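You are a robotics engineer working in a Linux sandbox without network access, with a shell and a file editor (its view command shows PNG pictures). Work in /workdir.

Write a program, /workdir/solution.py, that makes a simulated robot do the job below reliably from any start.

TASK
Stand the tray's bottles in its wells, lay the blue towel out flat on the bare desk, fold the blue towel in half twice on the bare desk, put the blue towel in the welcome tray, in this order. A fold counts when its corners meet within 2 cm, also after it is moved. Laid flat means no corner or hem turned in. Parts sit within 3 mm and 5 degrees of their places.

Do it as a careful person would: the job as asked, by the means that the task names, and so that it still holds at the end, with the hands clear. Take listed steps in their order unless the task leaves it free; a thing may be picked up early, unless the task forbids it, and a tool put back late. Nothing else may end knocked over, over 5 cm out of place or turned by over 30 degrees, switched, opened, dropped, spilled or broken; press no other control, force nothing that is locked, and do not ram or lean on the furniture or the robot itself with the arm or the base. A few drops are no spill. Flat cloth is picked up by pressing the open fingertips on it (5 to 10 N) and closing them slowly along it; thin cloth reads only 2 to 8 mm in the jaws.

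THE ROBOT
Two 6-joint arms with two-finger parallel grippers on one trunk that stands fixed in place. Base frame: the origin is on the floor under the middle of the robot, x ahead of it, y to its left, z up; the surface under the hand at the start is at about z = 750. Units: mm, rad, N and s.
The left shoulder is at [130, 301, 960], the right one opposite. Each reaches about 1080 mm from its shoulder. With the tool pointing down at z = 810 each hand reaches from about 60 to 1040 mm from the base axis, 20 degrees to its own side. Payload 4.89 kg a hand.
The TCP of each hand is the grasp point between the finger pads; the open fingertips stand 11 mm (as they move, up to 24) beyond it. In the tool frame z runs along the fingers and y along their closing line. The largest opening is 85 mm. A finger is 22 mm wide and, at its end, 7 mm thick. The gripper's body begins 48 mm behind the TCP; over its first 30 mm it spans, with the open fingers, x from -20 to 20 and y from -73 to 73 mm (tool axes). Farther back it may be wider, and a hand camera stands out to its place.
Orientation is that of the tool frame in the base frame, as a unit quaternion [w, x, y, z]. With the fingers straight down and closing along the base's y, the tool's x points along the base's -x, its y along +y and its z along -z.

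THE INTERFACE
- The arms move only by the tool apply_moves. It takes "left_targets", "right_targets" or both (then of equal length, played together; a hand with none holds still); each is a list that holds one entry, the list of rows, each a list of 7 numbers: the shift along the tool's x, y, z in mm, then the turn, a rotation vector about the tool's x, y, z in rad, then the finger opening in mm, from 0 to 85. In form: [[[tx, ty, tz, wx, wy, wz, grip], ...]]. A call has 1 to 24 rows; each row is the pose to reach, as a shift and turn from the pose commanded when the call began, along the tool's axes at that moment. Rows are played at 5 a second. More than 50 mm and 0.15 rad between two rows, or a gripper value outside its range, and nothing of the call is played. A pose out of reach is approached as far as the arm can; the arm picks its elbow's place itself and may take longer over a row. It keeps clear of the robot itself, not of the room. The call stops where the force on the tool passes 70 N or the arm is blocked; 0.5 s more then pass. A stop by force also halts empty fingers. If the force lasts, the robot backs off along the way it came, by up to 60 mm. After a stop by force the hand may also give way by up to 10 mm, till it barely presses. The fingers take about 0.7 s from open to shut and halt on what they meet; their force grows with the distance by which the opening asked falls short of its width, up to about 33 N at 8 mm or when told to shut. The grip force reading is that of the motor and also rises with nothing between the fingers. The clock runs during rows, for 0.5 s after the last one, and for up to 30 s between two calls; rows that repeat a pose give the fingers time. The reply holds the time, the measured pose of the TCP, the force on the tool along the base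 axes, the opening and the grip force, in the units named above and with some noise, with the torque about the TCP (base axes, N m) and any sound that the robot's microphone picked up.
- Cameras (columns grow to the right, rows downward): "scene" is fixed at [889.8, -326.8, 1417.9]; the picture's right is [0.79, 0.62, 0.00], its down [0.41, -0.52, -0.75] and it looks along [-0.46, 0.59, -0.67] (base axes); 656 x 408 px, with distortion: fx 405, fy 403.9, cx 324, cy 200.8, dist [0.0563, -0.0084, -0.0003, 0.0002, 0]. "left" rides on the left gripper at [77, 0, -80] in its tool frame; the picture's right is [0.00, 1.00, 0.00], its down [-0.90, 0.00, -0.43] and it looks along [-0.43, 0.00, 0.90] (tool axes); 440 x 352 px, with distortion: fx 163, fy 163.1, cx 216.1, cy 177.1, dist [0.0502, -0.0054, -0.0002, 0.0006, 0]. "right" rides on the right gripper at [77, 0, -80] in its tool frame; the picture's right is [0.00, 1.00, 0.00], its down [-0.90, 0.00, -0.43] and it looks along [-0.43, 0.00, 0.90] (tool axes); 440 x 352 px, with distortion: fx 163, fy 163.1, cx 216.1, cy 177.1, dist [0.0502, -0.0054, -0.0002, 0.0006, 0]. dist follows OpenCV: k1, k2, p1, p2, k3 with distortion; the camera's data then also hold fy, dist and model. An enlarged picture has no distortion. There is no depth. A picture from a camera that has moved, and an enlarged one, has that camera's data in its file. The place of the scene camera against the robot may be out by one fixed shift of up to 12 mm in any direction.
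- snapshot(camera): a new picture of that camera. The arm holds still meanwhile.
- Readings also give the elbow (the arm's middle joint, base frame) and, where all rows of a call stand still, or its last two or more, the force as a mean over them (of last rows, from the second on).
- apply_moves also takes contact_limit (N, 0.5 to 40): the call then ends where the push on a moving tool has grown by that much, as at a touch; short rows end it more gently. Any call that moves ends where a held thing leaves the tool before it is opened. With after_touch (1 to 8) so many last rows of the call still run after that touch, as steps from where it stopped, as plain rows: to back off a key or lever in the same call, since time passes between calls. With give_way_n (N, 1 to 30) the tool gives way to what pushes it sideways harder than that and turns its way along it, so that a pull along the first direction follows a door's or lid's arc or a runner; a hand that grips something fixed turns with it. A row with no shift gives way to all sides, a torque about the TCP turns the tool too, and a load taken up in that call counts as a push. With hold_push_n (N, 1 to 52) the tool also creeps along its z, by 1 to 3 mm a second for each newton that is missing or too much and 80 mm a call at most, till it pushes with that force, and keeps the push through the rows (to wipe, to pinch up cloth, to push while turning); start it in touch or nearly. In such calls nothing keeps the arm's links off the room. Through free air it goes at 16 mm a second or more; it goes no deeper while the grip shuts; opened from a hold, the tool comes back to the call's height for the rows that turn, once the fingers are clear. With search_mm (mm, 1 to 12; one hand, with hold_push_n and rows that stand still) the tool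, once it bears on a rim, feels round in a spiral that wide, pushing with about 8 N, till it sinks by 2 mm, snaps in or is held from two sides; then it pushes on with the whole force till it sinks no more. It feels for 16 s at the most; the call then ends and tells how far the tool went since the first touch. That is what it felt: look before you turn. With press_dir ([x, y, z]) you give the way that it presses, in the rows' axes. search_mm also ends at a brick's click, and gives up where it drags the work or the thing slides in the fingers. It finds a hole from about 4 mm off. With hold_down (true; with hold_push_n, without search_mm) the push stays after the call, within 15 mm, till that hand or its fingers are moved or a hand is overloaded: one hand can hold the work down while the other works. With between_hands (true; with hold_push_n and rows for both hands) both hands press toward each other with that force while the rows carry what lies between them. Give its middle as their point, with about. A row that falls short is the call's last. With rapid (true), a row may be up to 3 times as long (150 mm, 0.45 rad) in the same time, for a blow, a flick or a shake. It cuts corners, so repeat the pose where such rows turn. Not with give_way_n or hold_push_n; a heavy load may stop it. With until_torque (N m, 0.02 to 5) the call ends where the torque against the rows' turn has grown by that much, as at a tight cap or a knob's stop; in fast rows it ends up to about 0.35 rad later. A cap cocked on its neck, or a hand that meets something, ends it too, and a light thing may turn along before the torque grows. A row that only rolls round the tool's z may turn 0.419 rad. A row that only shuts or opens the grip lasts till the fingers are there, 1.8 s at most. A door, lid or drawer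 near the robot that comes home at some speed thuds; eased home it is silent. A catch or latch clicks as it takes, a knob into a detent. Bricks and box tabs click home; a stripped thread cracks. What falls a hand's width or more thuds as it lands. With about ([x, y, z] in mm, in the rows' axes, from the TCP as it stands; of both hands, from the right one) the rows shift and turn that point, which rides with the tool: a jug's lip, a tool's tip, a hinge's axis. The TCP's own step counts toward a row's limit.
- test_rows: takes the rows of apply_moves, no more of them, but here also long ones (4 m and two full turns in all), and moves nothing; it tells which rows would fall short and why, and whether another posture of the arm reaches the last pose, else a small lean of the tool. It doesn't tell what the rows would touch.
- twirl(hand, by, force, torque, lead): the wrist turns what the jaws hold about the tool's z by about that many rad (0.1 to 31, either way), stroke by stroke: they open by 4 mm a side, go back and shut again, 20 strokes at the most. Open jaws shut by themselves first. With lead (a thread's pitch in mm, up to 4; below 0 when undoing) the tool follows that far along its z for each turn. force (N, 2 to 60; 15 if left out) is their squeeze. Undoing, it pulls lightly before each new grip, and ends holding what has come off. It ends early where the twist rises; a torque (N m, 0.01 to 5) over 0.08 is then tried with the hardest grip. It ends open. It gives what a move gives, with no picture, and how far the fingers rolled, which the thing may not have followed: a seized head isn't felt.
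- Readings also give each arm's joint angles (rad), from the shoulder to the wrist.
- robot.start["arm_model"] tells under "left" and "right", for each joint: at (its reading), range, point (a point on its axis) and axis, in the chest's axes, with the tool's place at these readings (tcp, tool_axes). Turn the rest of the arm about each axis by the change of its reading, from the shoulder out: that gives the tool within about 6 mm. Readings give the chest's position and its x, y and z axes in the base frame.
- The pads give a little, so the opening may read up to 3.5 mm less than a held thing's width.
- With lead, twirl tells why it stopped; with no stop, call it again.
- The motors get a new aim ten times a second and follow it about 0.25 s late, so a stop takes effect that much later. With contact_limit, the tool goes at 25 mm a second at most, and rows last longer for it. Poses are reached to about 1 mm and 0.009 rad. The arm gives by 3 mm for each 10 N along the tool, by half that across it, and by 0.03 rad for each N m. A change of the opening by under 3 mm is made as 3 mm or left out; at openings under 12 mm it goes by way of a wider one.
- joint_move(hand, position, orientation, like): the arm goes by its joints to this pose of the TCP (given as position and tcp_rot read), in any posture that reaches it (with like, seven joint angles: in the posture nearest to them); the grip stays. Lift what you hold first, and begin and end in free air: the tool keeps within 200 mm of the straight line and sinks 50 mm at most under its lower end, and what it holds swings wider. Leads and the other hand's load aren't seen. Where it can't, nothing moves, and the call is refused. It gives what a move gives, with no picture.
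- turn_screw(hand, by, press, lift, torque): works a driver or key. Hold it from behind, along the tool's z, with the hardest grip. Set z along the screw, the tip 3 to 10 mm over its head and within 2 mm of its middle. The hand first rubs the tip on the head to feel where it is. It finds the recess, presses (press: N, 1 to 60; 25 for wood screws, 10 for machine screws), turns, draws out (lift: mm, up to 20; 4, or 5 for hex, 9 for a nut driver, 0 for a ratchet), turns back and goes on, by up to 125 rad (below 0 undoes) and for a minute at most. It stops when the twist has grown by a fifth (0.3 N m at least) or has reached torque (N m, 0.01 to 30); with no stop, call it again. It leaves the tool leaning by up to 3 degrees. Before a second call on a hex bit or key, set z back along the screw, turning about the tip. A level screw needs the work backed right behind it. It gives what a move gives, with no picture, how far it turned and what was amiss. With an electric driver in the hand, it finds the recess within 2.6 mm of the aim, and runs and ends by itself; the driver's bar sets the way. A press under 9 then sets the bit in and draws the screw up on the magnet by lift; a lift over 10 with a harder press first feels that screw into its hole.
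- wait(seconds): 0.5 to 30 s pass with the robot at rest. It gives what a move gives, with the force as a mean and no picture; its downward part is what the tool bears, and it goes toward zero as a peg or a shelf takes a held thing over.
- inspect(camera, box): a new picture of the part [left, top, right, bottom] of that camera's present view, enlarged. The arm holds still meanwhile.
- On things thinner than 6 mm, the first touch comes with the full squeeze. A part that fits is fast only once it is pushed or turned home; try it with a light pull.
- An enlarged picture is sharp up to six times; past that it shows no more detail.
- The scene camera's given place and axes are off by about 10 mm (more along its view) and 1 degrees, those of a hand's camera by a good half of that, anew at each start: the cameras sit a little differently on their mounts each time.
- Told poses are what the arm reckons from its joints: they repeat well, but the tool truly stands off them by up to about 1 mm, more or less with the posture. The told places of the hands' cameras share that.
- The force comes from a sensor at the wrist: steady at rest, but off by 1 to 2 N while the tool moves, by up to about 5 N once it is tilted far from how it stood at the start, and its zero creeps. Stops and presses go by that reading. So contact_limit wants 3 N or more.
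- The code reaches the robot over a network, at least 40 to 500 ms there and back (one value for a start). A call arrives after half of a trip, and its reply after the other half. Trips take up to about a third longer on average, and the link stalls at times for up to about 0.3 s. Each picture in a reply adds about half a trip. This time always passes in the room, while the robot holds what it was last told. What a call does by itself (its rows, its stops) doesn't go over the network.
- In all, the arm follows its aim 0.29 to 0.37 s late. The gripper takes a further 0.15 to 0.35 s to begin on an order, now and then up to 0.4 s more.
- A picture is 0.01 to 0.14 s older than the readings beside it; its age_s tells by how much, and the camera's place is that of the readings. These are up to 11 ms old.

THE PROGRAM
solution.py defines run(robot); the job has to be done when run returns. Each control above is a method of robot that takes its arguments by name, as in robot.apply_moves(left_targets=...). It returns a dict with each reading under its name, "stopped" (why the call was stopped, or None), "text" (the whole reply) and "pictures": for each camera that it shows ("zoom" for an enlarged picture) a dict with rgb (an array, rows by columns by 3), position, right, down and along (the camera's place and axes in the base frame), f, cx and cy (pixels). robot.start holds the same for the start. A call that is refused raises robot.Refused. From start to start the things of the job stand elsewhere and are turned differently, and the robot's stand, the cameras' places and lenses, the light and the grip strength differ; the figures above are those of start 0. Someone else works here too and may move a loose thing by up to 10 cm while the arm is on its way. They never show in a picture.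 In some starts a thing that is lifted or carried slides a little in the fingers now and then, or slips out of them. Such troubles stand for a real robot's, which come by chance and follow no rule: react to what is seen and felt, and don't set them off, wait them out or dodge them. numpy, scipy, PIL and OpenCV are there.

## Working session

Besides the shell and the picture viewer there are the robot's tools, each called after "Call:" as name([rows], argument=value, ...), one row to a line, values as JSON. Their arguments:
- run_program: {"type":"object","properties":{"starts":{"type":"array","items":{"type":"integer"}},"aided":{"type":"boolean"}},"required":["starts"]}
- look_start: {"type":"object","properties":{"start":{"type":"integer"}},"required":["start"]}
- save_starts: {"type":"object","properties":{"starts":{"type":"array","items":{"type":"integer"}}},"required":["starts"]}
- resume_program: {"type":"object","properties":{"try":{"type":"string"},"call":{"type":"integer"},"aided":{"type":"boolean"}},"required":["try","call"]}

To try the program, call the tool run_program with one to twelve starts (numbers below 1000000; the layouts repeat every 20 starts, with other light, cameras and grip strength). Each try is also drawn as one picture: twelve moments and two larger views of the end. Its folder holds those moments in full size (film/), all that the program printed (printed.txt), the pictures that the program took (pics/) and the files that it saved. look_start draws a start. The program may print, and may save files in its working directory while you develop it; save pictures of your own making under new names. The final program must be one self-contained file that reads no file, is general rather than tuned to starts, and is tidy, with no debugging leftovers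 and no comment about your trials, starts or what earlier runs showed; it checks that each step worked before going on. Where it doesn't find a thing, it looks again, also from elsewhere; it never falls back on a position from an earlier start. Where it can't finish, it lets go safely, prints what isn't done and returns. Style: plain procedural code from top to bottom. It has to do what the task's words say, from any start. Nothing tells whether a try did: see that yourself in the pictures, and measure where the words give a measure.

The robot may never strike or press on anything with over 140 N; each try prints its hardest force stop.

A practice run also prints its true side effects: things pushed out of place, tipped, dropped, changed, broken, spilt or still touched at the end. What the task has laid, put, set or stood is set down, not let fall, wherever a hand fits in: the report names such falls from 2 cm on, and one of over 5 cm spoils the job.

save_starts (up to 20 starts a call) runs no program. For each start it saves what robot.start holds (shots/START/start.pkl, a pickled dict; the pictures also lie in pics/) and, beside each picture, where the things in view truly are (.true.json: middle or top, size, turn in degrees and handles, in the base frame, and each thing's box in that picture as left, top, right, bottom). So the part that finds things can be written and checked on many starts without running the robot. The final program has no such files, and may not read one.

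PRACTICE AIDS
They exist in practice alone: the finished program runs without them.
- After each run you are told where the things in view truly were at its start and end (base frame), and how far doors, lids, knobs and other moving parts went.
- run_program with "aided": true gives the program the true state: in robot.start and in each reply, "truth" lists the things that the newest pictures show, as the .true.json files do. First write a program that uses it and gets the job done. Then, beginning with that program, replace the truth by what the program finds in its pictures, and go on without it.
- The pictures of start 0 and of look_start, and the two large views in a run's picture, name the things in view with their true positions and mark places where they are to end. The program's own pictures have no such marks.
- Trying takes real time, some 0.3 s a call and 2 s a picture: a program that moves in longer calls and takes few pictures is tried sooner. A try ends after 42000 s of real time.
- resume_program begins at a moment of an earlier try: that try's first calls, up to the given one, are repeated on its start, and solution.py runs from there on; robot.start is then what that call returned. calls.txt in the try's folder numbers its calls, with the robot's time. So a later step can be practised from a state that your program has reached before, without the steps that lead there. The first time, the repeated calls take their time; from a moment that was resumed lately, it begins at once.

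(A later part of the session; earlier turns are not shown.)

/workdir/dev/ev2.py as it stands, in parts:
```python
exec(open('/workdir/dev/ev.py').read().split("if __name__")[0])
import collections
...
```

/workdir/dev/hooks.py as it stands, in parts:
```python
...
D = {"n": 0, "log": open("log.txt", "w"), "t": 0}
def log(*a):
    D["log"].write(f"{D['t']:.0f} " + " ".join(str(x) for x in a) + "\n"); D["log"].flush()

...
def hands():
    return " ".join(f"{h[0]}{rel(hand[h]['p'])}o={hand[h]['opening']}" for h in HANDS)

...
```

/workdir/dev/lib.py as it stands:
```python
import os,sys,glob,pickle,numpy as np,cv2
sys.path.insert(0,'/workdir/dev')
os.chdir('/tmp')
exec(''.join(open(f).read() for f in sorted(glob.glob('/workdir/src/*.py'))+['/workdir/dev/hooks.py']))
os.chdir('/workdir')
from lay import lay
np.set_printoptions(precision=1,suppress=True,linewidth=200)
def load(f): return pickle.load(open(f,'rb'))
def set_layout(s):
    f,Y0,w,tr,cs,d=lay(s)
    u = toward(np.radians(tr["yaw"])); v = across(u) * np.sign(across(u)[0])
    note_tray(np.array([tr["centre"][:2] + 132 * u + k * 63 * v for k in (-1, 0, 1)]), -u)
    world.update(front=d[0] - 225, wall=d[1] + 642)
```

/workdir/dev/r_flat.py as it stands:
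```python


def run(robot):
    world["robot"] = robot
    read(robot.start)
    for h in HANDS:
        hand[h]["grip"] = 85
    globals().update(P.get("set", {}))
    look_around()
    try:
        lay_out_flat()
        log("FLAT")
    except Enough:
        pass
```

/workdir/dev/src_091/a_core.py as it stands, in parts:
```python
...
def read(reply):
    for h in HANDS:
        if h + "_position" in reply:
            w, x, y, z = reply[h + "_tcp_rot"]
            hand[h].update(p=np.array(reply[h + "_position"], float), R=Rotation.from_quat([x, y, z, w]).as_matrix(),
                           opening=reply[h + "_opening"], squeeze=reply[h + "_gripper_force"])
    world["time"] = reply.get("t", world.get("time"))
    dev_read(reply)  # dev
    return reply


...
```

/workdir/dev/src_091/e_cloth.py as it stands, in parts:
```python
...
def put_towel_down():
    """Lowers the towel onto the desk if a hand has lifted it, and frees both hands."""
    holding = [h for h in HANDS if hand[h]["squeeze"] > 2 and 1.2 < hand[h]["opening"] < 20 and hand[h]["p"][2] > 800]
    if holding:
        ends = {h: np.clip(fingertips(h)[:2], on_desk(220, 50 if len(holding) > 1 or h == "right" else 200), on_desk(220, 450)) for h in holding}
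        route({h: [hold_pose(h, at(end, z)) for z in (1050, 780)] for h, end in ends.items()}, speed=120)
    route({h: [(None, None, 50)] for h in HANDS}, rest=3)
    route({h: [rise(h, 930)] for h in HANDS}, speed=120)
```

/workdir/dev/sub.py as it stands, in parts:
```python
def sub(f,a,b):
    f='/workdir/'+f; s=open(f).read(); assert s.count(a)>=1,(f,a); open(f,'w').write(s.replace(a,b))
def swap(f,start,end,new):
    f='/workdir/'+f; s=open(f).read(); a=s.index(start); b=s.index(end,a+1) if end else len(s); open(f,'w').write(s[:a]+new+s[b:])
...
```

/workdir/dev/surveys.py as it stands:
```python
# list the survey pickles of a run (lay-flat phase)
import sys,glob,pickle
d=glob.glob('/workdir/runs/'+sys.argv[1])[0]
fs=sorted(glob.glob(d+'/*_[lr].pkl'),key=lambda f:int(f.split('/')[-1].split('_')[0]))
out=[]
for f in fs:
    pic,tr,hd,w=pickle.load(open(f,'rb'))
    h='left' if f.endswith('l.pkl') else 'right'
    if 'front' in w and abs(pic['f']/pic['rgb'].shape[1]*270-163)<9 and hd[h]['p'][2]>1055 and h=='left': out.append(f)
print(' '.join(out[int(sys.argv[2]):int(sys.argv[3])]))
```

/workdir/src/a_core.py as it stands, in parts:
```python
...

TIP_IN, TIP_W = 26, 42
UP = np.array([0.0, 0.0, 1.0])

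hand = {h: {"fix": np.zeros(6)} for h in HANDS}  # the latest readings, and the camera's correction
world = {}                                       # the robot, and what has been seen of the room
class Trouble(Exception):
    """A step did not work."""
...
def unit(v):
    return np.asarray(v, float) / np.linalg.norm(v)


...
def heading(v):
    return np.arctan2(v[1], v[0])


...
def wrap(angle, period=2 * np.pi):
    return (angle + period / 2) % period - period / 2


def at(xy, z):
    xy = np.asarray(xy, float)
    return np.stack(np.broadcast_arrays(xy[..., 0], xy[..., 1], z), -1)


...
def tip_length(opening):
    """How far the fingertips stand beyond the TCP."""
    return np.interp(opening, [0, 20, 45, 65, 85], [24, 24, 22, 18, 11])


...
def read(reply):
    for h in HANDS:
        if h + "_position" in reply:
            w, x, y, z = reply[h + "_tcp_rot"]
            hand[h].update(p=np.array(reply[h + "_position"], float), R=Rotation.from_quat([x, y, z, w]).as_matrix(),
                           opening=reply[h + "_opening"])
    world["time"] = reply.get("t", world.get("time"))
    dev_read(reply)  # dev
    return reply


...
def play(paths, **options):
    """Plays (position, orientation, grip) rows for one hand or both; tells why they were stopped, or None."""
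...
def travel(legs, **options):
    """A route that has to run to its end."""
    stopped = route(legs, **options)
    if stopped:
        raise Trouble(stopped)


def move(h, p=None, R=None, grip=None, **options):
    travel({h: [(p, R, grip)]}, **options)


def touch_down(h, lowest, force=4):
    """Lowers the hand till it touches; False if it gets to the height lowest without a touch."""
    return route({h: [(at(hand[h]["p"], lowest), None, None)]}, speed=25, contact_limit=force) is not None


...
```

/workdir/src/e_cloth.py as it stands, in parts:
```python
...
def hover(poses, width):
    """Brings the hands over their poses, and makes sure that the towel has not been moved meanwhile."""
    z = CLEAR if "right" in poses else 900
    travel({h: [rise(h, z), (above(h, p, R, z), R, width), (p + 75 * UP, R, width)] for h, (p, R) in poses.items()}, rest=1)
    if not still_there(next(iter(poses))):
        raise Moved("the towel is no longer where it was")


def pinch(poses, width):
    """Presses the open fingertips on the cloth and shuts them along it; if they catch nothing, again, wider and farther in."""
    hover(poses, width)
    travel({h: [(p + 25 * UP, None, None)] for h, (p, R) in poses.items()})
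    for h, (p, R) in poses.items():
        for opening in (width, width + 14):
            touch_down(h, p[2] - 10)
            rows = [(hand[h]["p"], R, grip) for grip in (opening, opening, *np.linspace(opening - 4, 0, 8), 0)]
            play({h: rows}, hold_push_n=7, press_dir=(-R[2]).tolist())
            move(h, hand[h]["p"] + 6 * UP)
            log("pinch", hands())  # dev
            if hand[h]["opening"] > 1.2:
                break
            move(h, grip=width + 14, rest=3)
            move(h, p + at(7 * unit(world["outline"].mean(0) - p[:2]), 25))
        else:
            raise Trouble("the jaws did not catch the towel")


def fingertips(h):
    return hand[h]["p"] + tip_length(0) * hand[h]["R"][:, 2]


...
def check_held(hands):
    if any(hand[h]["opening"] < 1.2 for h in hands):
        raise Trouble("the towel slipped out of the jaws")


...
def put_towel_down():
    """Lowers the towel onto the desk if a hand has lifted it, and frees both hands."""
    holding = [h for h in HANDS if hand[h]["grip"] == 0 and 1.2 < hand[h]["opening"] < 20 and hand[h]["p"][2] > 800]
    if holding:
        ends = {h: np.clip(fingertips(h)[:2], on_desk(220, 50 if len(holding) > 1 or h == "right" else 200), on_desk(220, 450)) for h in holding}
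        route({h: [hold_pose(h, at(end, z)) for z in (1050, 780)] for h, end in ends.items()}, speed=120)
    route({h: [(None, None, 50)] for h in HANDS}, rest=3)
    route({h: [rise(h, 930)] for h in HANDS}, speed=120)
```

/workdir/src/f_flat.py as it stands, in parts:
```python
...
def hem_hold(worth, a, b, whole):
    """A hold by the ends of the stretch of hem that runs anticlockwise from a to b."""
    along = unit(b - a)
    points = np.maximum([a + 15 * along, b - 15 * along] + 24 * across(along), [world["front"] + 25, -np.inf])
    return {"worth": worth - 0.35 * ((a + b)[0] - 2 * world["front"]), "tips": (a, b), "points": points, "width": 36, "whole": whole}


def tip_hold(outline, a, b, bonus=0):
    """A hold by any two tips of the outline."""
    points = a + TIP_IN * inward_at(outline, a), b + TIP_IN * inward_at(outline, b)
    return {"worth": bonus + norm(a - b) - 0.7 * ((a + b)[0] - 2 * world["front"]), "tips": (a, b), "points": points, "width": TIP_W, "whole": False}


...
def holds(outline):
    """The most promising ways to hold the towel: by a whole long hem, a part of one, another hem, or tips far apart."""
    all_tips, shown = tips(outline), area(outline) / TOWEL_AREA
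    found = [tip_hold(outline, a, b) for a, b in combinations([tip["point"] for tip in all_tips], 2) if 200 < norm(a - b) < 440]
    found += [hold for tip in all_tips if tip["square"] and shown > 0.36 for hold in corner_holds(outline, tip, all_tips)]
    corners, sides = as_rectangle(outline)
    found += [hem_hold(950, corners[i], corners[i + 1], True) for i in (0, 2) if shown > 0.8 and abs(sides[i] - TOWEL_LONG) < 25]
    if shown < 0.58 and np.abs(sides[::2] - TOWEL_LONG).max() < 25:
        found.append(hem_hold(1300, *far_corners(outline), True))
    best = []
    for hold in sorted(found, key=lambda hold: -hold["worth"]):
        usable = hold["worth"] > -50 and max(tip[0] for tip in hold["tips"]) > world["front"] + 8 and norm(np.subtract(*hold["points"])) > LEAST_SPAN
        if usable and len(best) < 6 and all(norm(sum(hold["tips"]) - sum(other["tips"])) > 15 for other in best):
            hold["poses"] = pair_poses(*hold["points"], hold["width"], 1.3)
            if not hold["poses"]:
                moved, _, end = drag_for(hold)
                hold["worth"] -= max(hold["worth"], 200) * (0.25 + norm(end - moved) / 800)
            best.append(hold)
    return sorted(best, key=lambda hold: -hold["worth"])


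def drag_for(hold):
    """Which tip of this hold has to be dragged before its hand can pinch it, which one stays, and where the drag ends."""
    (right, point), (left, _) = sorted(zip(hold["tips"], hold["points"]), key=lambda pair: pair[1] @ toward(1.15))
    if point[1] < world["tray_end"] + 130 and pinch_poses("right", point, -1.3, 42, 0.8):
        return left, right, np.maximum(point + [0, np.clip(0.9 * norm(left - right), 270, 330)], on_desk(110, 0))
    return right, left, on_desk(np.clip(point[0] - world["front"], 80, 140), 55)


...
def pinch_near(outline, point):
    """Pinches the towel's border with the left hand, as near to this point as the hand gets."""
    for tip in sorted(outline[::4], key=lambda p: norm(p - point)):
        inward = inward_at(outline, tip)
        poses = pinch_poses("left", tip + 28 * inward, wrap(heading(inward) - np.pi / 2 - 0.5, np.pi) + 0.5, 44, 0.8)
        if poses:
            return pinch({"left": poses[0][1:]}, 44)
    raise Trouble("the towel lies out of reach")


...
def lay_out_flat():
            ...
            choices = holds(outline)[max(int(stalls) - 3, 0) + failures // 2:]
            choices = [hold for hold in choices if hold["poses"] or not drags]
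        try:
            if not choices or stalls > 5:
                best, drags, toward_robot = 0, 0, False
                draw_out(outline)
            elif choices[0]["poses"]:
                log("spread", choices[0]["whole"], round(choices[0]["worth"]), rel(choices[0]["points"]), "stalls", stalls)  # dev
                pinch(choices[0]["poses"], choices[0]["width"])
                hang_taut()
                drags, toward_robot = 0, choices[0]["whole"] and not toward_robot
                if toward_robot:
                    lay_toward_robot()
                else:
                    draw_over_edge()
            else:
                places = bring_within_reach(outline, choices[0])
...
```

Call:
run_program(starts=[138,158,178,118,156,119,127,157,135,129,134,115], aided=true)

```text
start 138: the program ran to its end; ended at 127 s after 55 calls; force stops 0; side effects: none; picture: runs/092_start138/film.png
truly, at the start (base frame, mm): welcome tray middle [558.0, -6.0, 764.0], turned 93.0 degrees; mouthwash bottle middle [583.0, -110.0, 798.0], turned 93.0 degrees; mouthwash bottle middle [534.0, -40.0, 798.0], turned 93.0 degrees; mouthwash bottle middle [571.0, 34.0, 798.0], turned 93.0 degrees; blue towel middle [585.0, 377.0, 771.0], its own corners [[588.0, 424.0, 753.0], [656.0, 312.0, 753.0], [591.0, 261.0, 754.0], [476.0, 460.0, 753.0]], 28% lying open; bare desk top [615.0, 194.0, 750.0], turned -90.0 degrees; welcome tray top [559.0, -39.0, 756.0], turned 93.0 degrees; white box middle [812.0, -50.0, 825.0], turned -93.0 degrees
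truly, at the end (base frame, mm): welcome tray middle [558.0, -6.0, 764.0], turned 93.0 degrees; mouthwash bottle middle [583.0, -110.0, 798.0], turned 93.0 degrees; mouthwash bottle middle [534.0, -40.0, 798.0], turned 93.0 degrees; mouthwash bottle middle [571.0, 34.0, 798.0], turned 93.0 degrees; blue towel middle [581.0, 424.0, 753.0], its own corners [[416.0, 607.0, 753.0], [464.0, 213.0, 753.0], [753.0, 249.0, 753.0], [706.0, 629.0, 753.0]], 98% lying open; bare desk top [615.0, 194.0, 750.0], turned -90.0 degrees; welcome tray top [559.0, -39.0, 756.0], turned 93.0 degrees

start 158: the program ran to its end; ended at 160 s after 73 calls; force stops 0; side effects: none; picture: runs/092_start158/film.png
truly, at the start (base frame, mm): welcome tray middle [558.0, -6.0, 764.0], turned 93.0 degrees; mouthwash bottle middle [583.0, -110.0, 798.0], turned 93.0 degrees; mouthwash bottle middle [534.0, -40.0, 798.0], turned 93.0 degrees; mouthwash bottle middle [571.0, 34.0, 798.0], turned 93.0 degrees; blue towel middle [585.0, 377.0, 771.0], its own corners [[588.0, 424.0, 753.0], [656.0, 312.0, 753.0], [591.0, 261.0, 754.0], [476.0, 460.0, 753.0]], 28% lying open; bare desk top [615.0, 194.0, 750.0], turned -90.0 degrees; welcome tray top [559.0, -39.0, 756.0], turned 93.0 degrees; white box middle [812.0, -50.0, 825.0], turned -93.0 degrees
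truly, at the end (base frame, mm): welcome tray middle [558.0, -6.0, 764.0], turned 93.0 degrees; mouthwash bottle middle [583.0, -110.0, 798.0], turned 93.0 degrees; mouthwash bottle middle [534.0, -40.0, 798.0], turned 93.0 degrees; mouthwash bottle middle [571.0, 34.0, 798.0], turned 93.0 degrees; blue towel middle [561.0, 431.0, 753.0], its own corners [[411.0, 625.0, 753.0], [410.0, 239.0, 754.0], [703.0, 233.0, 753.0], [704.0, 629.0, 753.0]], 98% lying open; bare desk top [615.0, 194.0, 750.0], turned -90.0 degrees; welcome tray top [559.0, -39.0, 756.0], turned 93.0 degrees

start 178: the program ran to its end; ended at 221 s after 84 calls; force stops 0; side effects: none; picture: runs/092_start178/film.png
truly, at the start (base frame, mm): welcome tray middle [558.0, -6.0, 764.0], turned 93.0 degrees; mouthwash bottle middle [583.0, -110.0, 798.0], turned 93.0 degrees; mouthwash bottle middle [534.0, -40.0, 798.0], turned 93.0 degrees; mouthwash bottle middle [571.0, 34.0, 798.0], turned 93.0 degrees; blue towel middle [585.0, 377.0, 771.0], its own corners [[588.0, 424.0, 753.0], [656.0, 312.0, 753.0], [591.0, 261.0, 754.0], [476.0, 460.0, 753.0]], 28% lying open; bare desk top [615.0, 194.0, 750.0], turned -90.0 degrees; welcome tray top [559.0, -39.0, 756.0], turned 93.0 degrees; white box middle [812.0, -50.0, 825.0], turned -93.0 degrees
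truly, at the end (base frame, mm): welcome tray middle [558.0, -6.0, 764.0], turned 93.0 degrees; mouthwash bottle middle [583.0, -110.0, 798.0], turned 93.0 degrees; mouthwash bottle middle [534.0, -40.0, 798.0], turned 93.0 degrees; mouthwash bottle middle [571.0, 34.0, 798.0], turned 93.0 degrees; blue towel middle [515.0, 429.0, 756.0], its own corners [[617.0, 621.0, 758.0], [586.0, 226.0, 753.0], [535.0, 230.0, 753.0], [544.0, 626.0, 753.0]], 57% lying open; bare desk top [615.0, 194.0, 750.0], turned -90.0 degrees; welcome tray top [559.0, -39.0, 756.0], turned 93.0 degrees

start 118: the program ran to its end; ended at 174 s after 73 calls; force stops 0; side effects: none; picture: runs/092_start118/film.png
truly, at the start (base frame, mm): welcome tray middle [558.0, -6.0, 764.0], turned 93.0 degrees; mouthwash bottle middle [583.0, -110.0, 798.0], turned 93.0 degrees; mouthwash bottle middle [534.0, -40.0, 798.0], turned 93.0 degrees; mouthwash bottle middle [571.0, 34.0, 798.0], turned 93.0 degrees; blue towel middle [585.0, 377.0, 771.0], its own corners [[588.0, 424.0, 753.0], [656.0, 312.0, 753.0], [591.0, 261.0, 754.0], [476.0, 460.0, 753.0]], 28% lying open; bare desk top [615.0, 194.0, 750.0], turned -90.0 degrees; welcome tray top [559.0, -39.0, 756.0], turned 93.0 degrees; white box middle [812.0, -50.0, 825.0], turned -93.0 degrees
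truly, at the end (base frame, mm): welcome tray middle [558.0, -6.0, 764.0], turned 93.0 degrees; mouthwash bottle middle [583.0, -110.0, 798.0], turned 93.0 degrees; mouthwash bottle middle [534.0, -40.0, 798.0], turned 93.0 degrees; mouthwash bottle middle [571.0, 34.0, 798.0], turned 93.0 degrees; blue towel middle [561.0, 430.0, 753.0], its own corners [[411.0, 625.0, 753.0], [410.0, 238.0, 754.0], [703.0, 231.0, 753.0], [705.0, 627.0, 753.0]], 99% lying open; bare desk top [615.0, 194.0, 750.0], turned -90.0 degrees; welcome tray top [559.0, -39.0, 756.0], turned 93.0 degrees

start 156: the program ran to its end; ended at 229 s after 95 calls; force stops 0; side effects: none; picture: runs/092_start156/film.png
truly, at the start (base frame, mm): welcome tray middle [627.0, 5.0, 764.0], turned -88.0 degrees; mouthwash bottle middle [605.0, 109.0, 798.0], turned -88.0 degrees; mouthwash bottle middle [651.0, 38.0, 798.0], turned -88.0 degrees; mouthwash bottle middle [613.0, -35.0, 798.0], turned -88.0 degrees; blue towel middle [702.0, 373.0, 771.0], its own corners [[705.0, 419.0, 753.0], [773.0, 308.0, 754.0], [708.0, 256.0, 753.0], [595.0, 458.0, 753.0]], 28% lying open; bare desk top [715.0, 194.0, 750.0], turned -90.0 degrees; welcome tray top [626.0, 37.0, 756.0], turned -88.0 degrees
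truly, at the end (base frame, mm): welcome tray middle [627.0, 5.0, 764.0], turned -88.0 degrees; mouthwash bottle middle [605.0, 109.0, 798.0], turned -88.0 degrees; mouthwash bottle middle [651.0, 38.0, 798.0], turned -88.0 degrees; mouthwash bottle middle [613.0, -35.0, 798.0], turned -88.0 degrees; blue towel middle [675.0, 400.0, 755.0], its own corners [[757.0, 592.0, 764.0], [771.0, 204.0, 773.0], [539.0, 226.0, 753.0], [534.0, 596.0, 753.0]], 87% lying open; bare desk top [715.0, 194.0, 750.0], turned -90.0 degrees; welcome tray top [626.0, 37.0, 756.0], turned -88.0 degrees

start 119: the program ran to its end; ended at 169 s after 75 calls; force stops 0; side effects: none; picture: runs/092_start119/film.png
truly, at the start (base frame, mm): welcome tray middle [532.0, 152.0, 764.0], turned -93.0 degrees; mouthwash bottle middle [517.0, 258.0, 798.0], turned -93.0 degrees; mouthwash bottle middle [559.0, 184.0, 798.0], turned -93.0 degrees; mouthwash bottle middle [515.0, 114.0, 798.0], turned -93.0 degrees; blue towel middle [585.0, 527.0, 771.0], its own corners [[588.0, 574.0, 753.0], [656.0, 462.0, 753.0], [591.0, 411.0, 754.0], [476.0, 610.0, 753.0]], 28% lying open; bare desk top [615.0, 344.0, 750.0], turned -90.0 degrees; welcome tray top [534.0, 185.0, 756.0], turned -93.0 degrees
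truly, at the end (base frame, mm): welcome tray middle [532.0, 152.0, 764.0], turned -93.0 degrees; mouthwash bottle middle [517.0, 258.0, 798.0], turned -93.0 degrees; mouthwash bottle middle [559.0, 184.0, 798.0], turned -93.0 degrees; mouthwash bottle middle [515.0, 114.0, 798.0], turned -93.0 degrees; blue towel middle [587.0, 536.0, 762.0], its own corners [[550.0, 652.0, 764.0], [565.0, 362.0, 754.0], [444.0, 522.0, 753.0], [657.0, 713.0, 753.0]], 44% lying open; bare desk top [615.0, 344.0, 750.0], turned -90.0 degrees; welcome tray top [534.0, 185.0, 756.0], turned -93.0 degrees

start 127: the program ran to its end; ended at 199 s after 87 calls; force stops 0; side effects: none; picture: runs/092_start127/film.png
truly, at the start (base frame, mm): welcome tray middle [584.0, 155.0, 764.0], turned -91.0 degrees; mouthwash bottle middle [565.0, 260.0, 798.0], turned -91.0 degrees; mouthwash bottle middle [609.0, 187.0, 798.0], turned -91.0 degrees; mouthwash bottle middle [568.0, 116.0, 798.0], turned -91.0 degrees; blue towel middle [653.0, 527.0, 771.0], its own corners [[661.0, 571.0, 753.0], [729.0, 460.0, 753.0], [662.0, 410.0, 755.0], [546.0, 605.0, 753.0]], 30% lying open; bare desk top [665.0, 344.0, 750.0], turned -90.0 degrees; welcome tray top [584.0, 188.0, 756.0], turned -91.0 degrees; white box middle [863.0, 100.0, 825.0], turned -93.0 degrees
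truly, at the end (base frame, mm): welcome tray middle [584.0, 155.0, 764.0], turned -91.0 degrees; mouthwash bottle middle [565.0, 260.0, 798.0], turned -91.0 degrees; mouthwash bottle middle [609.0, 187.0, 798.0], turned -91.0 degrees; mouthwash bottle middle [568.0, 116.0, 798.0], turned -91.0 degrees; blue towel middle [612.0, 522.0, 755.0], its own corners [[708.0, 337.0, 761.0], [411.0, 420.0, 729.0], [472.0, 708.0, 753.0], [665.0, 621.0, 766.0]], 78% lying open; bare desk top [665.0, 344.0, 750.0], turned -90.0 degrees; welcome tray top [584.0, 188.0, 756.0], turned -91.0 degrees

start 157: the program ran to its end; ended at 210 s after 89 calls; force stops 0; side effects: none; picture: runs/092_start157/film.png
truly, at the start (base frame, mm): welcome tray middle [580.0, 159.0, 764.0], turned 94.0 degrees; mouthwash bottle middle [607.0, 55.0, 798.0], turned 94.0 degrees; mouthwash bottle middle [557.0, 124.0, 798.0], turned 94.0 degrees; mouthwash bottle middle [592.0, 199.0, 798.0], turned 94.0 degrees; blue towel middle [618.0, 460.0, 771.0], its own corners [[625.0, 508.0, 753.0], [696.0, 398.0, 753.0], [622.0, 340.0, 755.0], [516.0, 547.0, 753.0]], 29% lying open; bare desk top [665.0, 294.0, 750.0], turned -90.0 degrees; welcome tray top [582.0, 126.0, 756.0], turned 94.0 degrees
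truly, at the end (base frame, mm): welcome tray middle [580.0, 159.0, 764.0], turned 94.0 degrees; mouthwash bottle middle [607.0, 55.0, 798.0], turned 94.0 degrees; mouthwash bottle middle [557.0, 124.0, 798.0], turned 94.0 degrees; mouthwash bottle middle [592.0, 199.0, 798.0], turned 94.0 degrees; blue towel middle [650.0, 633.0, 758.0], its own corners [[714.0, 875.0, 765.0], [505.0, 542.0, 754.0], [762.0, 410.0, 761.0], [510.0, 706.0, 753.0]], 55% lying open; bare desk top [665.0, 294.0, 750.0], turned -90.0 degrees; welcome tray top [582.0, 126.0, 756.0], turned 94.0 degrees

start 135: the program ran to its end; ended at 183 s after 74 calls; force stops 0; side effects: none; picture: runs/092_start135/film.png
truly, at the start (base frame, mm): welcome tray middle [552.0, 69.0, 764.0], turned -93.0 degrees; mouthwash bottle middle [537.0, 175.0, 798.0], turned -93.0 degrees; mouthwash bottle middle [579.0, 101.0, 798.0], turned -93.0 degrees; mouthwash bottle middle [536.0, 31.0, 798.0], turned -93.0 degrees; blue towel middle [599.0, 383.0, 770.0], its own corners [[608.0, 431.0, 753.0], [671.0, 322.0, 754.0], [608.0, 260.0, 757.0], [505.0, 478.0, 753.0]], 31% lying open; bare desk top [615.0, 194.0, 750.0], turned -90.0 degrees; welcome tray top [554.0, 102.0, 756.0], turned -93.0 degrees
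truly, at the end (base frame, mm): welcome tray middle [552.0, 69.0, 764.0], turned -93.0 degrees; mouthwash bottle middle [537.0, 175.0, 798.0], turned -93.0 degrees; mouthwash bottle middle [579.0, 101.0, 798.0], turned -93.0 degrees; mouthwash bottle middle [536.0, 31.0, 798.0], turned -93.0 degrees; blue towel middle [562.0, 467.0, 753.0], its own corners [[412.0, 662.0, 753.0], [412.0, 273.0, 754.0], [705.0, 270.0, 753.0], [703.0, 666.0, 753.0]], 98% lying open; bare desk top [615.0, 194.0, 750.0], turned -90.0 degrees; welcome tray top [554.0, 102.0, 756.0], turned -93.0 degrees

start 129: the program ran to its end; ended at 254 s after 99 calls; force stops 0; side effects: none; picture: runs/092_start129/film.png
truly, at the start (base frame, mm): welcome tray middle [634.0, 104.0, 764.0], turned -85.0 degrees; mouthwash bottle middle [605.0, 207.0, 798.0], turned -85.0 degrees; mouthwash bottle middle [656.0, 140.0, 798.0], turned -85.0 degrees; mouthwash bottle middle [623.0, 64.0, 798.0], turned -85.0 degrees; blue towel middle [661.0, 470.0, 770.0], its own corners [[664.0, 518.0, 753.0], [737.0, 417.0, 754.0], [690.0, 352.0, 753.0], [551.0, 549.0, 754.0]], 31% lying open; bare desk top [715.0, 294.0, 750.0], turned -90.0 degrees; welcome tray top [631.0, 137.0, 756.0], turned -85.0 degrees
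truly, at the end (base frame, mm): welcome tray middle [635.0, 103.0, 764.0], turned -85.0 degrees; mouthwash bottle middle [606.0, 206.0, 798.0], turned -85.0 degrees; mouthwash bottle middle [657.0, 138.0, 798.0], turned -85.0 degrees; mouthwash bottle middle [623.0, 63.0, 798.0], turned -85.0 degrees; blue towel middle [681.0, 481.0, 754.0], its own corners [[530.0, 666.0, 753.0], [555.0, 391.0, 753.0], [845.0, 352.0, 753.0], [826.0, 669.0, 753.0]], 83% lying open; bare desk top [715.0, 294.0, 750.0], turned -90.0 degrees; welcome tray top [632.0, 136.0, 756.0], turned -85.0 degrees

start 134: the program ran to its end; ended at 179 s after 74 calls; force stops 0; side effects: none; picture: runs/092_start134/film.png
truly, at the start (base frame, mm): welcome tray middle [607.0, 49.0, 764.0], turned -87.0 degrees; mouthwash bottle middle [582.0, 153.0, 798.0], turned -87.0 degrees; mouthwash bottle middle [630.0, 84.0, 798.0], turned -87.0 degrees; mouthwash bottle middle [594.0, 10.0, 798.0], turned -87.0 degrees; blue towel middle [632.0, 411.0, 770.0], its own corners [[643.0, 458.0, 753.0], [713.0, 347.0, 753.0], [641.0, 303.0, 756.0], [535.0, 494.0, 753.0]], 28% lying open; bare desk top [665.0, 244.0, 750.0], turned -90.0 degrees; welcome tray top [606.0, 82.0, 756.0], turned -87.0 degrees; white box middle [862.0, 0.0, 825.0], turned -93.0 degrees
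truly, at the end (base frame, mm): welcome tray middle [607.0, 49.0, 764.0], turned -87.0 degrees; mouthwash bottle middle [582.0, 153.0, 798.0], turned -87.0 degrees; mouthwash bottle middle [630.0, 84.0, 798.0], turned -87.0 degrees; mouthwash bottle middle [594.0, 10.0, 798.0], turned -87.0 degrees; blue towel middle [615.0, 447.0, 753.0], its own corners [[462.0, 640.0, 753.0], [465.0, 252.0, 755.0], [758.0, 250.0, 754.0], [754.0, 648.0, 753.0]], 98% lying open; bare desk top [665.0, 244.0, 750.0], turned -90.0 degrees; welcome tray top [606.0, 82.0, 756.0], turned -87.0 degrees

start 115: the program ran to its end; ended at 186 s after 73 calls; force stops 0; side effects: none; picture: runs/092_start115/film.png
truly, at the start (base frame, mm): welcome tray middle [552.0, 69.0, 764.0], turned -93.0 degrees; mouthwash bottle middle [537.0, 175.0, 798.0], turned -93.0 degrees; mouthwash bottle middle [579.0, 101.0, 798.0], turned -93.0 degrees; mouthwash bottle middle [536.0, 31.0, 798.0], turned -93.0 degrees; blue towel middle [599.0, 383.0, 770.0], its own corners [[608.0, 431.0, 753.0], [671.0, 322.0, 754.0], [608.0, 260.0, 757.0], [505.0, 478.0, 753.0]], 31% lying open; bare desk top [615.0, 194.0, 750.0], turned -90.0 degrees; welcome tray top [554.0, 102.0, 756.0], turned -93.0 degrees; white box middle [812.0, -50.0, 825.0], turned -93.0 degrees
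truly, at the end (base frame, mm): welcome tray middle [552.0, 69.0, 764.0], turned -93.0 degrees; mouthwash bottle middle [537.0, 175.0, 798.0], turned -93.0 degrees; mouthwash bottle middle [579.0, 101.0, 798.0], turned -93.0 degrees; mouthwash bottle middle [536.0, 31.0, 798.0], turned -93.0 degrees; blue towel middle [563.0, 464.0, 753.0], its own corners [[416.0, 659.0, 753.0], [412.0, 271.0, 754.0], [706.0, 267.0, 753.0], [705.0, 663.0, 753.0]], 99% lying open; bare desk top [615.0, 194.0, 750.0], turned -90.0 degrees; welcome tray top [554.0, 102.0, 756.0], turned -93.0 degrees
```

```bash
cd /workdir; cat > dev/f.sh <<'EOF'
#!/bin/bash
cd /workdir; for d in runs/$1*; do echo "## $d"; grep -E "survey|spread|drag|draw out|trouble|=== first|FLAT|taut" $d/log.txt | sed '/=== first/q' | sed 's/ survey [0-9]* open//; s/ stalls/ s/; s/^[0-9]* taut \([0-9]*\) l[^o]*o=\([0-9.]*\) r[^o]*o=\([0-9.]*\).*/@ span \1 o \2 \3/; s/^[0-9]* \(spread\|drag\|draw\|FLAT\)/@ \1/' | cut -c1-120 | tr '\n' '\r' | sed 's/\r@/ >/g' | tr '\r' '\n'; done
EOF
chmod +x dev/f.sh; dev/f.sh 092; grep -c pinch runs/092*/log.txt
```

```text
## runs/092_start115
63 0.31 top 824 [[218,191,753],[281,82,754],[218,20,757],[115,238,753]] > spread False 45 [[215,47],[128,255]] s 0 > span 224 o 4.0 4.4
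126 0.91 top 778 [[26,399,753],[83,6,754],[257,57,759],[315,424,753]] > spread True 958 [[52,389],[104,27]] s 0 > span 366 o 5.5 4.4
186 0.99 top 760 [[26,419,753],[22,31,754],[316,27,753],[315,423,753]] > FLAT
## runs/092_start118
60 0.28 top 821 [[198,217,753],[266,105,753],[201,54,754],[86,253,753]] > spread False 58 [[199,80],[104,267]] s 0 > span 210 o 2.4 3.6
122 0.91 top 783 [[0,386,753],[75,-3,753],[250,48,760],[296,412,753]] > spread True 969 [[28,376],[96,16]] s 0 > span 364 o 4.1 4.1
173 0.99 top 759 [[21,418,753],[20,31,754],[313,24,753],[315,420,753]] > FLAT
## runs/092_start119
56 0.28 top 821 [[197,252,753],[265,140,753],[200,89,754],[85,288,753]] > spread False 60 [[197,116],[103,302]] s 0 > span 207 o 3.6 6.4
114 0.51 top 806 [[54,205,753],[263,-6,754],[268,9,761],[294,373,762]] > drag [[263,-7],[140,55]]
141 0.54 top 787 [[54,205,753],[257,-11,754],[88,71,753],[296,369,753]] > drag [[54,204],[163,327]]
168 0.44 top 791 [[159,330,764],[174,40,754],[53,200,753],[266,391,753]]
## runs/092_start127
53 0.3 top 822 [[220,251,753],[288,140,753],[221,90,755],[105,285,753]] > spread False 42 [[217,118],[114,304]] s 0 > span 216 o 4.9 7.3
114 0.48 top 800 [[72,236,753],[238,59,753],[261,14,771],[289,312,772]] > drag [[74,234],[99,55]]
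142 0.42 top 799 [[70,13,753],[243,53,754],[277,11,771],[129,235,776]] > spread False 136 [[139,262],[89,33]] s 0 > span 233 o 4.9 2.7
199 0.78 top 777 [[267,17,761],[-30,100,729],[31,388,753],[224,301,766]]
## runs/092_start129
60 0.31 top 822 [[173,241,753],[246,140,754],[199,75,753],[60,272,754]] > spread False 91 [[190,101],[75,286]] s 0 > span 219 o 3.5 12.1
124 0.62 top 795 [[33,255,753],[204,65,753],[278,10,778],[295,393,761]] > spread False 830 [[63,257],[236,24]] s 0 > span 290 o 5.9 6.4
188 0.84 top 783 [[336,339,754],[289,103,758],[43,47,764],[41,355,753]] > spread False 919 [[65,339],[69,21]] s 0 > span 320 o 5.9 4.0
253 0.83 top 775 [[39,389,753],[64,114,753],[354,75,753],[335,392,753]]
## runs/092_start134
55 0.28 top 815 [[203,238,753],[273,127,753],[201,83,756],[95,274,753]] > spread False 41 [[200,111],[111,287]] s 0 > span 202 o 3.6 2.7
124 0.7 top 774 [[42,377,753],[226,27,757],[197,156,758],[296,507,758]] > spread True 903 [[70,377],[240,52]] s 0 > span 370 o 4.4 4.8
178 0.98 top 759 [[22,420,753],[25,32,755],[318,30,754],[314,428,753]] > FLAT
## runs/092_start135
58 0.31 top 824 [[220,192,753],[283,83,754],[220,21,757],[117,239,753]] > spread False 48 [[214,44],[127,254]] s 0 > span 227 o 4.8 3.2
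123 0.92 top 778 [[21,398,753],[80,7,753],[258,51,759],[311,425,753]] > spread True 965 [[45,387],[98,22]] s 0 > span 368 o 3.5 4.5
182 0.98 top 759 [[24,423,753],[24,34,754],[317,31,753],[315,427,753]] > FLAT
## runs/092_start138
62 0.28 top 821 [[197,218,753],[265,106,753],[200,55,754],[85,254,753]] > spread False 59 [[199,81],[103,266]] s 0 > span 209 o 3.7 3.7
127 0.98 top 763 [[25,401,753],[73,7,753],[362,43,753],[315,423,753]] > FLAT
## runs/092_start156
61 0.28 top 821 [[214,246,753],[282,135,754],[217,83,753],[104,285,753]] > spread False 41 [[214,109],[118,299]] s 0 > span 215 o 3.6 4.0
122 0.88 top 784 [[30,399,753],[82,5,753],[273,29,764],[328,401,753]] > spread True 956 [[56,385],[104,22]] s 0 > span 366 o 4.0 4.0
172 0.95 top 795 [[21,420,753],[22,31,754],[289,56,795],[315,418,753]] > spread True 971 [[46,401],[46,44]] s 0 > span 356 o 4.0 4.0
229 0.87 top 786 [[266,419,764],[280,31,773],[48,53,753],[43,423,753]]
## runs/092_start157
59 0.29 top 822 [[184,136,753],[255,26,753],[181,-32,755],[75,175,753]] > spread False 81 [[182,-6],[91,185]] s 0 > span 210 o 3.5 4.0
123 0.52 top 807 [[44,251,753],[236,35,755],[265,18,795],[295,398,768]] > drag [[239,34],[140,55]]
148 0.48 top 798 [[39,273,753],[123,29,753],[131,17,764],[312,340,754]] > spread False 153 [[65,264],[146,36]] s 0 > span 241 o 2.9 2.9
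210 0.55 top 781 [[273,503,765],[64,170,754],[321,38,761],[69,334,753]]
## runs/092_start158
54 0.28 top 821 [[198,217,753],[266,105,753],[201,54,754],[86,253,753]] > spread False 53 [[201,83],[105,266]] s 0 > span 207 o 3.2 4.5
112 0.93 top 779 [[14,386,753],[83,-5,753],[244,69,759],[305,424,753]] > spread True 960 [[42,374],[105,15]] s 0 > span 364 o 4.5 4.0
160 0.98 top 761 [[21,418,753],[20,32,754],[313,26,753],[314,422,753]] > FLAT
## runs/092_start178
65 0.28 top 821 [[195,216,753],[263,104,753],[198,53,754],[83,252,753]] > spread False 61 [[198,80],[101,266]] s 0
105 trouble stopped in row 8 (left hand): the held thing left the tool; the commanded pose is now the measured one l[93,
123 0.31 top 803 [[191,213,753],[148,82,753],[172,-6,753],[70,146,753]] > draw out
159 0.38 top 793 [[139,376,753],[127,112,755],[130,64,753],[105,410,753]] PAIRS 48 > spread True 848 [[231,99],[139,451]] s 0 > span 369 o 4.0 6.8
220 0.57 top 777 [[224,413,758],[193,18,753],[142,22,753],[151,418,753]]
runs/092_start115/log.txt:4
runs/092_start118/log.txt:4
runs/092_start119/log.txt:4
runs/092_start127/log.txt:5
runs/092_start129/log.txt:6
runs/092_start134/log.txt:4
runs/092_start135/log.txt:4
runs/092_start138/log.txt:2
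runs/092_start156/log.txt:6
runs/092_start157/log.txt:5
runs/092_start158/log.txt:4
runs/092_start178/log.txt:5
```

```bash
cd /workdir && python3 dev/sv.py view/a.png 3 $(for s in 156 129 178 119; do python3 dev/surveys.py 092_start$s 1 4; done) && echo ok
```

```text
ok
```

View /workdir/view/a.png

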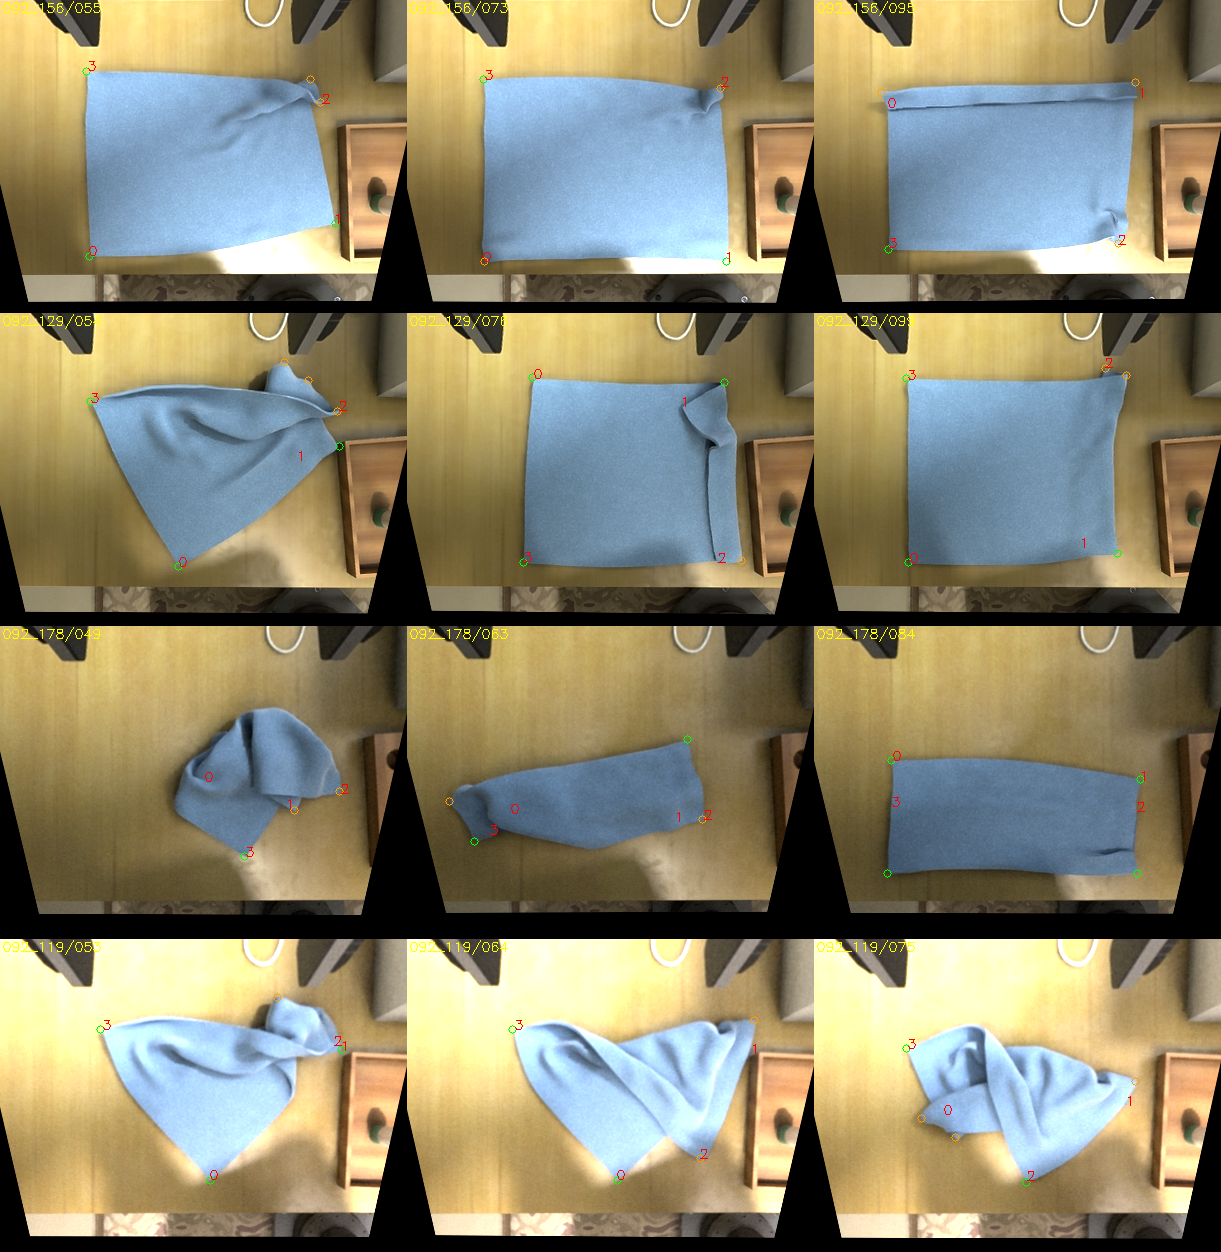

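```bash
cd /workdir && sed -n '/spread/,$p' runs/091_start158/log.txt | head -16 | cut -c1-200; sed -n '88,112p' runs/091_start158/calls.txt | cut -c1-260; ls runs/091_start158 | grep -v pkl; sed -n '/spread/,$p' runs/092_start156/log.txt | head -8 | cut -c1-200; dev/f.sh 061_start1 | head -8
```

```text
139 spread False 53 [[202,82],[104,264]] stalls 0
146 flat? [193. 139. 205. 137.] 39 0.281
146 still 0
152 squeeze left 9 8.3 10.5
153 squeeze left 6 8.3 11.1
159 squeeze left 3 8.3 10.9
165 squeeze left 0 8.3 10.6
166 pinch l[101,270,783]o=6.7 r[202,82,798]o=42.4
172 squeeze right 9 8.0 1.1
173 squeeze right 6 5.6 13.7
174 pinch l[101,270,784]o=6.7 r[202,83,794]o=5.1
188 taut 206 l[90,371,1091]o=6.4 r[88,38,1090]o=5.1 [(0, 5.3), (6, 12.2)] open 0.13 top 1084 [[91,375,795],[126,17,864],[73,34,1051],[93,423,1068]]
208 survey 100 open 0.85 top 776 [[18,379,753],[102,-9,753],[254,42,759],[309,417,753]]
208 flat? [393. 216. 380. 291.] 14 0.85
208 spread True 951 [[46,368],[123,13]] stalls 0
214 flat? [393. 216. 380. 291.] 14 0.85
88 149.3 s apply_moves
89 152.0 s apply_moves
90 153.3 s apply_moves
91 159.4 s apply_moves
92 165.4 s apply_moves
93 166.3 s apply_moves
94 167.7 s apply_moves
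95 171.7 s apply_moves
96 173.2 s apply_moves
97 174.1 s apply_moves
98 175.7 s apply_moves
99 179.0 s apply_moves
100 184.5 s apply_moves
101 187.1 s apply_moves
102 188.3 s apply_moves
103 192.4 s apply_moves
104 196.1 s apply_moves
105 198.1 s apply_moves
106 199.4 s apply_moves
107 204.6 s apply_moves
108 208.1 s apply_moves
109 208.2 s inspect
110 214.5 s apply_moves
111 214.6 s inspect
112 215.7 s apply_moves
calls.txt
film
film.png
log.txt
pics
printed.txt
solution.py
61 spread False 41 [[214,109],[118,299]] stalls 0
69 flat? [229. 109. 225. 117.] 44 0.284
69 still 0
78 pinch l[119,300,784]o=4.8 r[215,101,800]o=31.5
85 lag [4]
86 pinch l[119,300,784]o=3.6 r[215,100,782]o=4.4
101 taut 215 l[91,363,1090]o=3.6 r[88,40,1089]o=4.0 open 0.13 top 1080 [[99,384,799],[133,21,849],[77,29,1060],[94,409,1057]]
122 survey 104 open 0.88 top 784 [[30,399,753],[82,5,753],[273,29,764],[328,401,753]]
## runs/061_start1
140 0.3 top 823 [[186,129,753],[254,21,753],[173,-33,790],[71,166,753]] > spread False 112 [[173,-33],[83,180]] s 0 > span 230 o 6.7 1.7
189 trouble a hand fell short l[19,355,1090]o=6.7 r[20,36,1089]o=1.7
206 0.31 top 797 [[189,415,753],[186,20,753],[209,37,774],[212,421,786]] PAIRS 41 > spread True 1117 [[239,34],[236,396]] s 0 > span 361 o 0.0 8.8
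241 trouble the towel slipped out of the jaws l[91,433,1090]o=0.0 r[87,34,1089]o=8.8
260 0.21 top 822 [[33,40,769],[255,47,753],[167,27,793],[86,125,778]] > draw out
264 trouble the towel is no longer where it was l[59,31,846]o=44.3 r[61,-980,1060]o=85.3
272 0.21 top 822 [[33,40,769],[255,47,753],[167,27,793],[86,125,778]] > draw out
```

```bash
cd /workdir && cat > /tmp/e.py <<'EOF'
import sys; sys.path.insert(0,'/workdir/dev')
from sub import *
swap('src/e_cloth.py','def pinch(','def fingertips(','''def holds_cloth(h):
    """Whether there is cloth in the jaws; they are shut farther for as long as their grip is slack."""
    for grip in (9, 5, 0):
        if hand[h]["squeeze"] < 6 and grip < hand[h]["grip"]:
            move(h, grip=grip, rest=2)
            log("squeeze", h, hand[h]["grip"], hand[h]["opening"], hand[h]["squeeze"])  # dev
    return hand[h]["opening"] > 1.2


def gather(h, p, R, width):
    """Closes the jaws on the top of a bunch with hardly any push, since layers that are crushed together can stay tangled."""
    touch_down(h, p[2] + 1, 3, speed=10)
    log("touched", h, round(hand[h]["p"][2] - p[2], 1), D["last"][h + "_force"])  # dev
    play({h: [(hand[h]["p"] + (tip_length(grip) - tip_length(width)) * UP, R, grip) for grip in (*np.linspace(width - 4, 9, 6), 9)]})
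    log("squeeze", h, hand[h]["grip"], hand[h]["opening"], hand[h]["squeeze"], D["last"][h + "_force"])  # dev


def press_and_shut(h, p, R, width):
    """Presses the open fingertips on flat cloth and shuts them along it."""
    touch_down(h, p[2] - 10)
    rows = [(hand[h]["p"], R, grip) for grip in (width, width, *np.linspace(width - 4, 0, 8), 0)]
    play({h: rows}, hold_push_n=7, press_dir=(-R[2]).tolist())


def pinch(poses, width, close=press_and_shut):
    """Takes hold of the cloth; jaws that catch nothing are pressed on it again, wider and farther in."""
    hover(poses, width)
    travel({h: [(p + 25 * UP, None, None)] for h, (p, R) in poses.items()})
    for h, (p, R) in poses.items():
        for attempt, opening in ((close, width), (press_and_shut, width + 14)):
            attempt(h, p, R, opening)
            holds_cloth(h)
            move(h, hand[h]["p"] + 6 * UP)
            log("pinch", hands())  # dev
            if holds_cloth(h):
                break
            move(h, grip=width + 14, rest=3)
            move(h, p + at(7 * unit(world["outline"].mean(0) - p[:2]), 25))
        else:
            raise Trouble("the jaws did not catch the towel")


''')
sub('src/e_cloth.py','if any(hand[h]["opening"] < 1.2 for h in hands):','if not all(holds_cloth(h) for h in hands):')
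sub('src/e_cloth.py','hand[h]["grip"] == 0 and 1.2 < hand[h]["opening"] < 20','hand[h]["squeeze"] > 2 and 1.2 < hand[h]["opening"] < 20')
sub('src/a_core.py',''',
                           opening=reply[h + "_opening"])''',''',
                           opening=reply[h + "_opening"], squeeze=reply[h + "_gripper_force"])''')
sub('src/a_core.py','def touch_down(h, lowest, force=4):','def touch_down(h, lowest, force=4, speed=25):')
sub('src/a_core.py','speed=25, contact_limit=force','speed=speed, contact_limit=force')
sub('src/f_flat.py','"points": points, "width": 36, "whole": whole}','"points": points, "whole": whole}')
sub('src/f_flat.py','"points": points, "width": TIP_W, "whole": False}','"points": points, "whole": False}')
sub('src/f_flat.py','hold["width"]','PINCH_WIDTH')
sub('src/f_flat.py','pinch(choices[0]["poses"], choices[0]["width"])','pinch(choices[0]["poses"], PINCH_WIDTH, press_and_shut if choices[0]["whole"] else gather)')
sub('src/f_flat.py','return pinch({"left": poses[0][1:]}, 44)','return pinch({"left": poses[0][1:]}, PINCH_WIDTH, gather)')
sub('src/f_flat.py','tip + 28 * inward, wrap(heading(inward) - np.pi / 2 - 0.5, np.pi) + 0.5, 44, 0.8)','tip + 26 * inward, wrap(heading(inward) - np.pi / 2 - 0.5, np.pi) + 0.5, PINCH_WIDTH, 0.8)')
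sub('src/f_flat.py','-1.3, 42, 0.8','-1.3, PINCH_WIDTH, 0.8')
sub('src/f_flat.py','TIP_IN','26')
sub('src/a_core.py','TIP_IN, TIP_W = 26, 42\n','')
sub('src/a_core.py','CREEP = ','PINCH_WIDTH = 36.0\nCREEP = ')
EOF
python3 /tmp/e.py; dev/b.sh "rounds=3" dev/r_flat.py
```

```text
built
```

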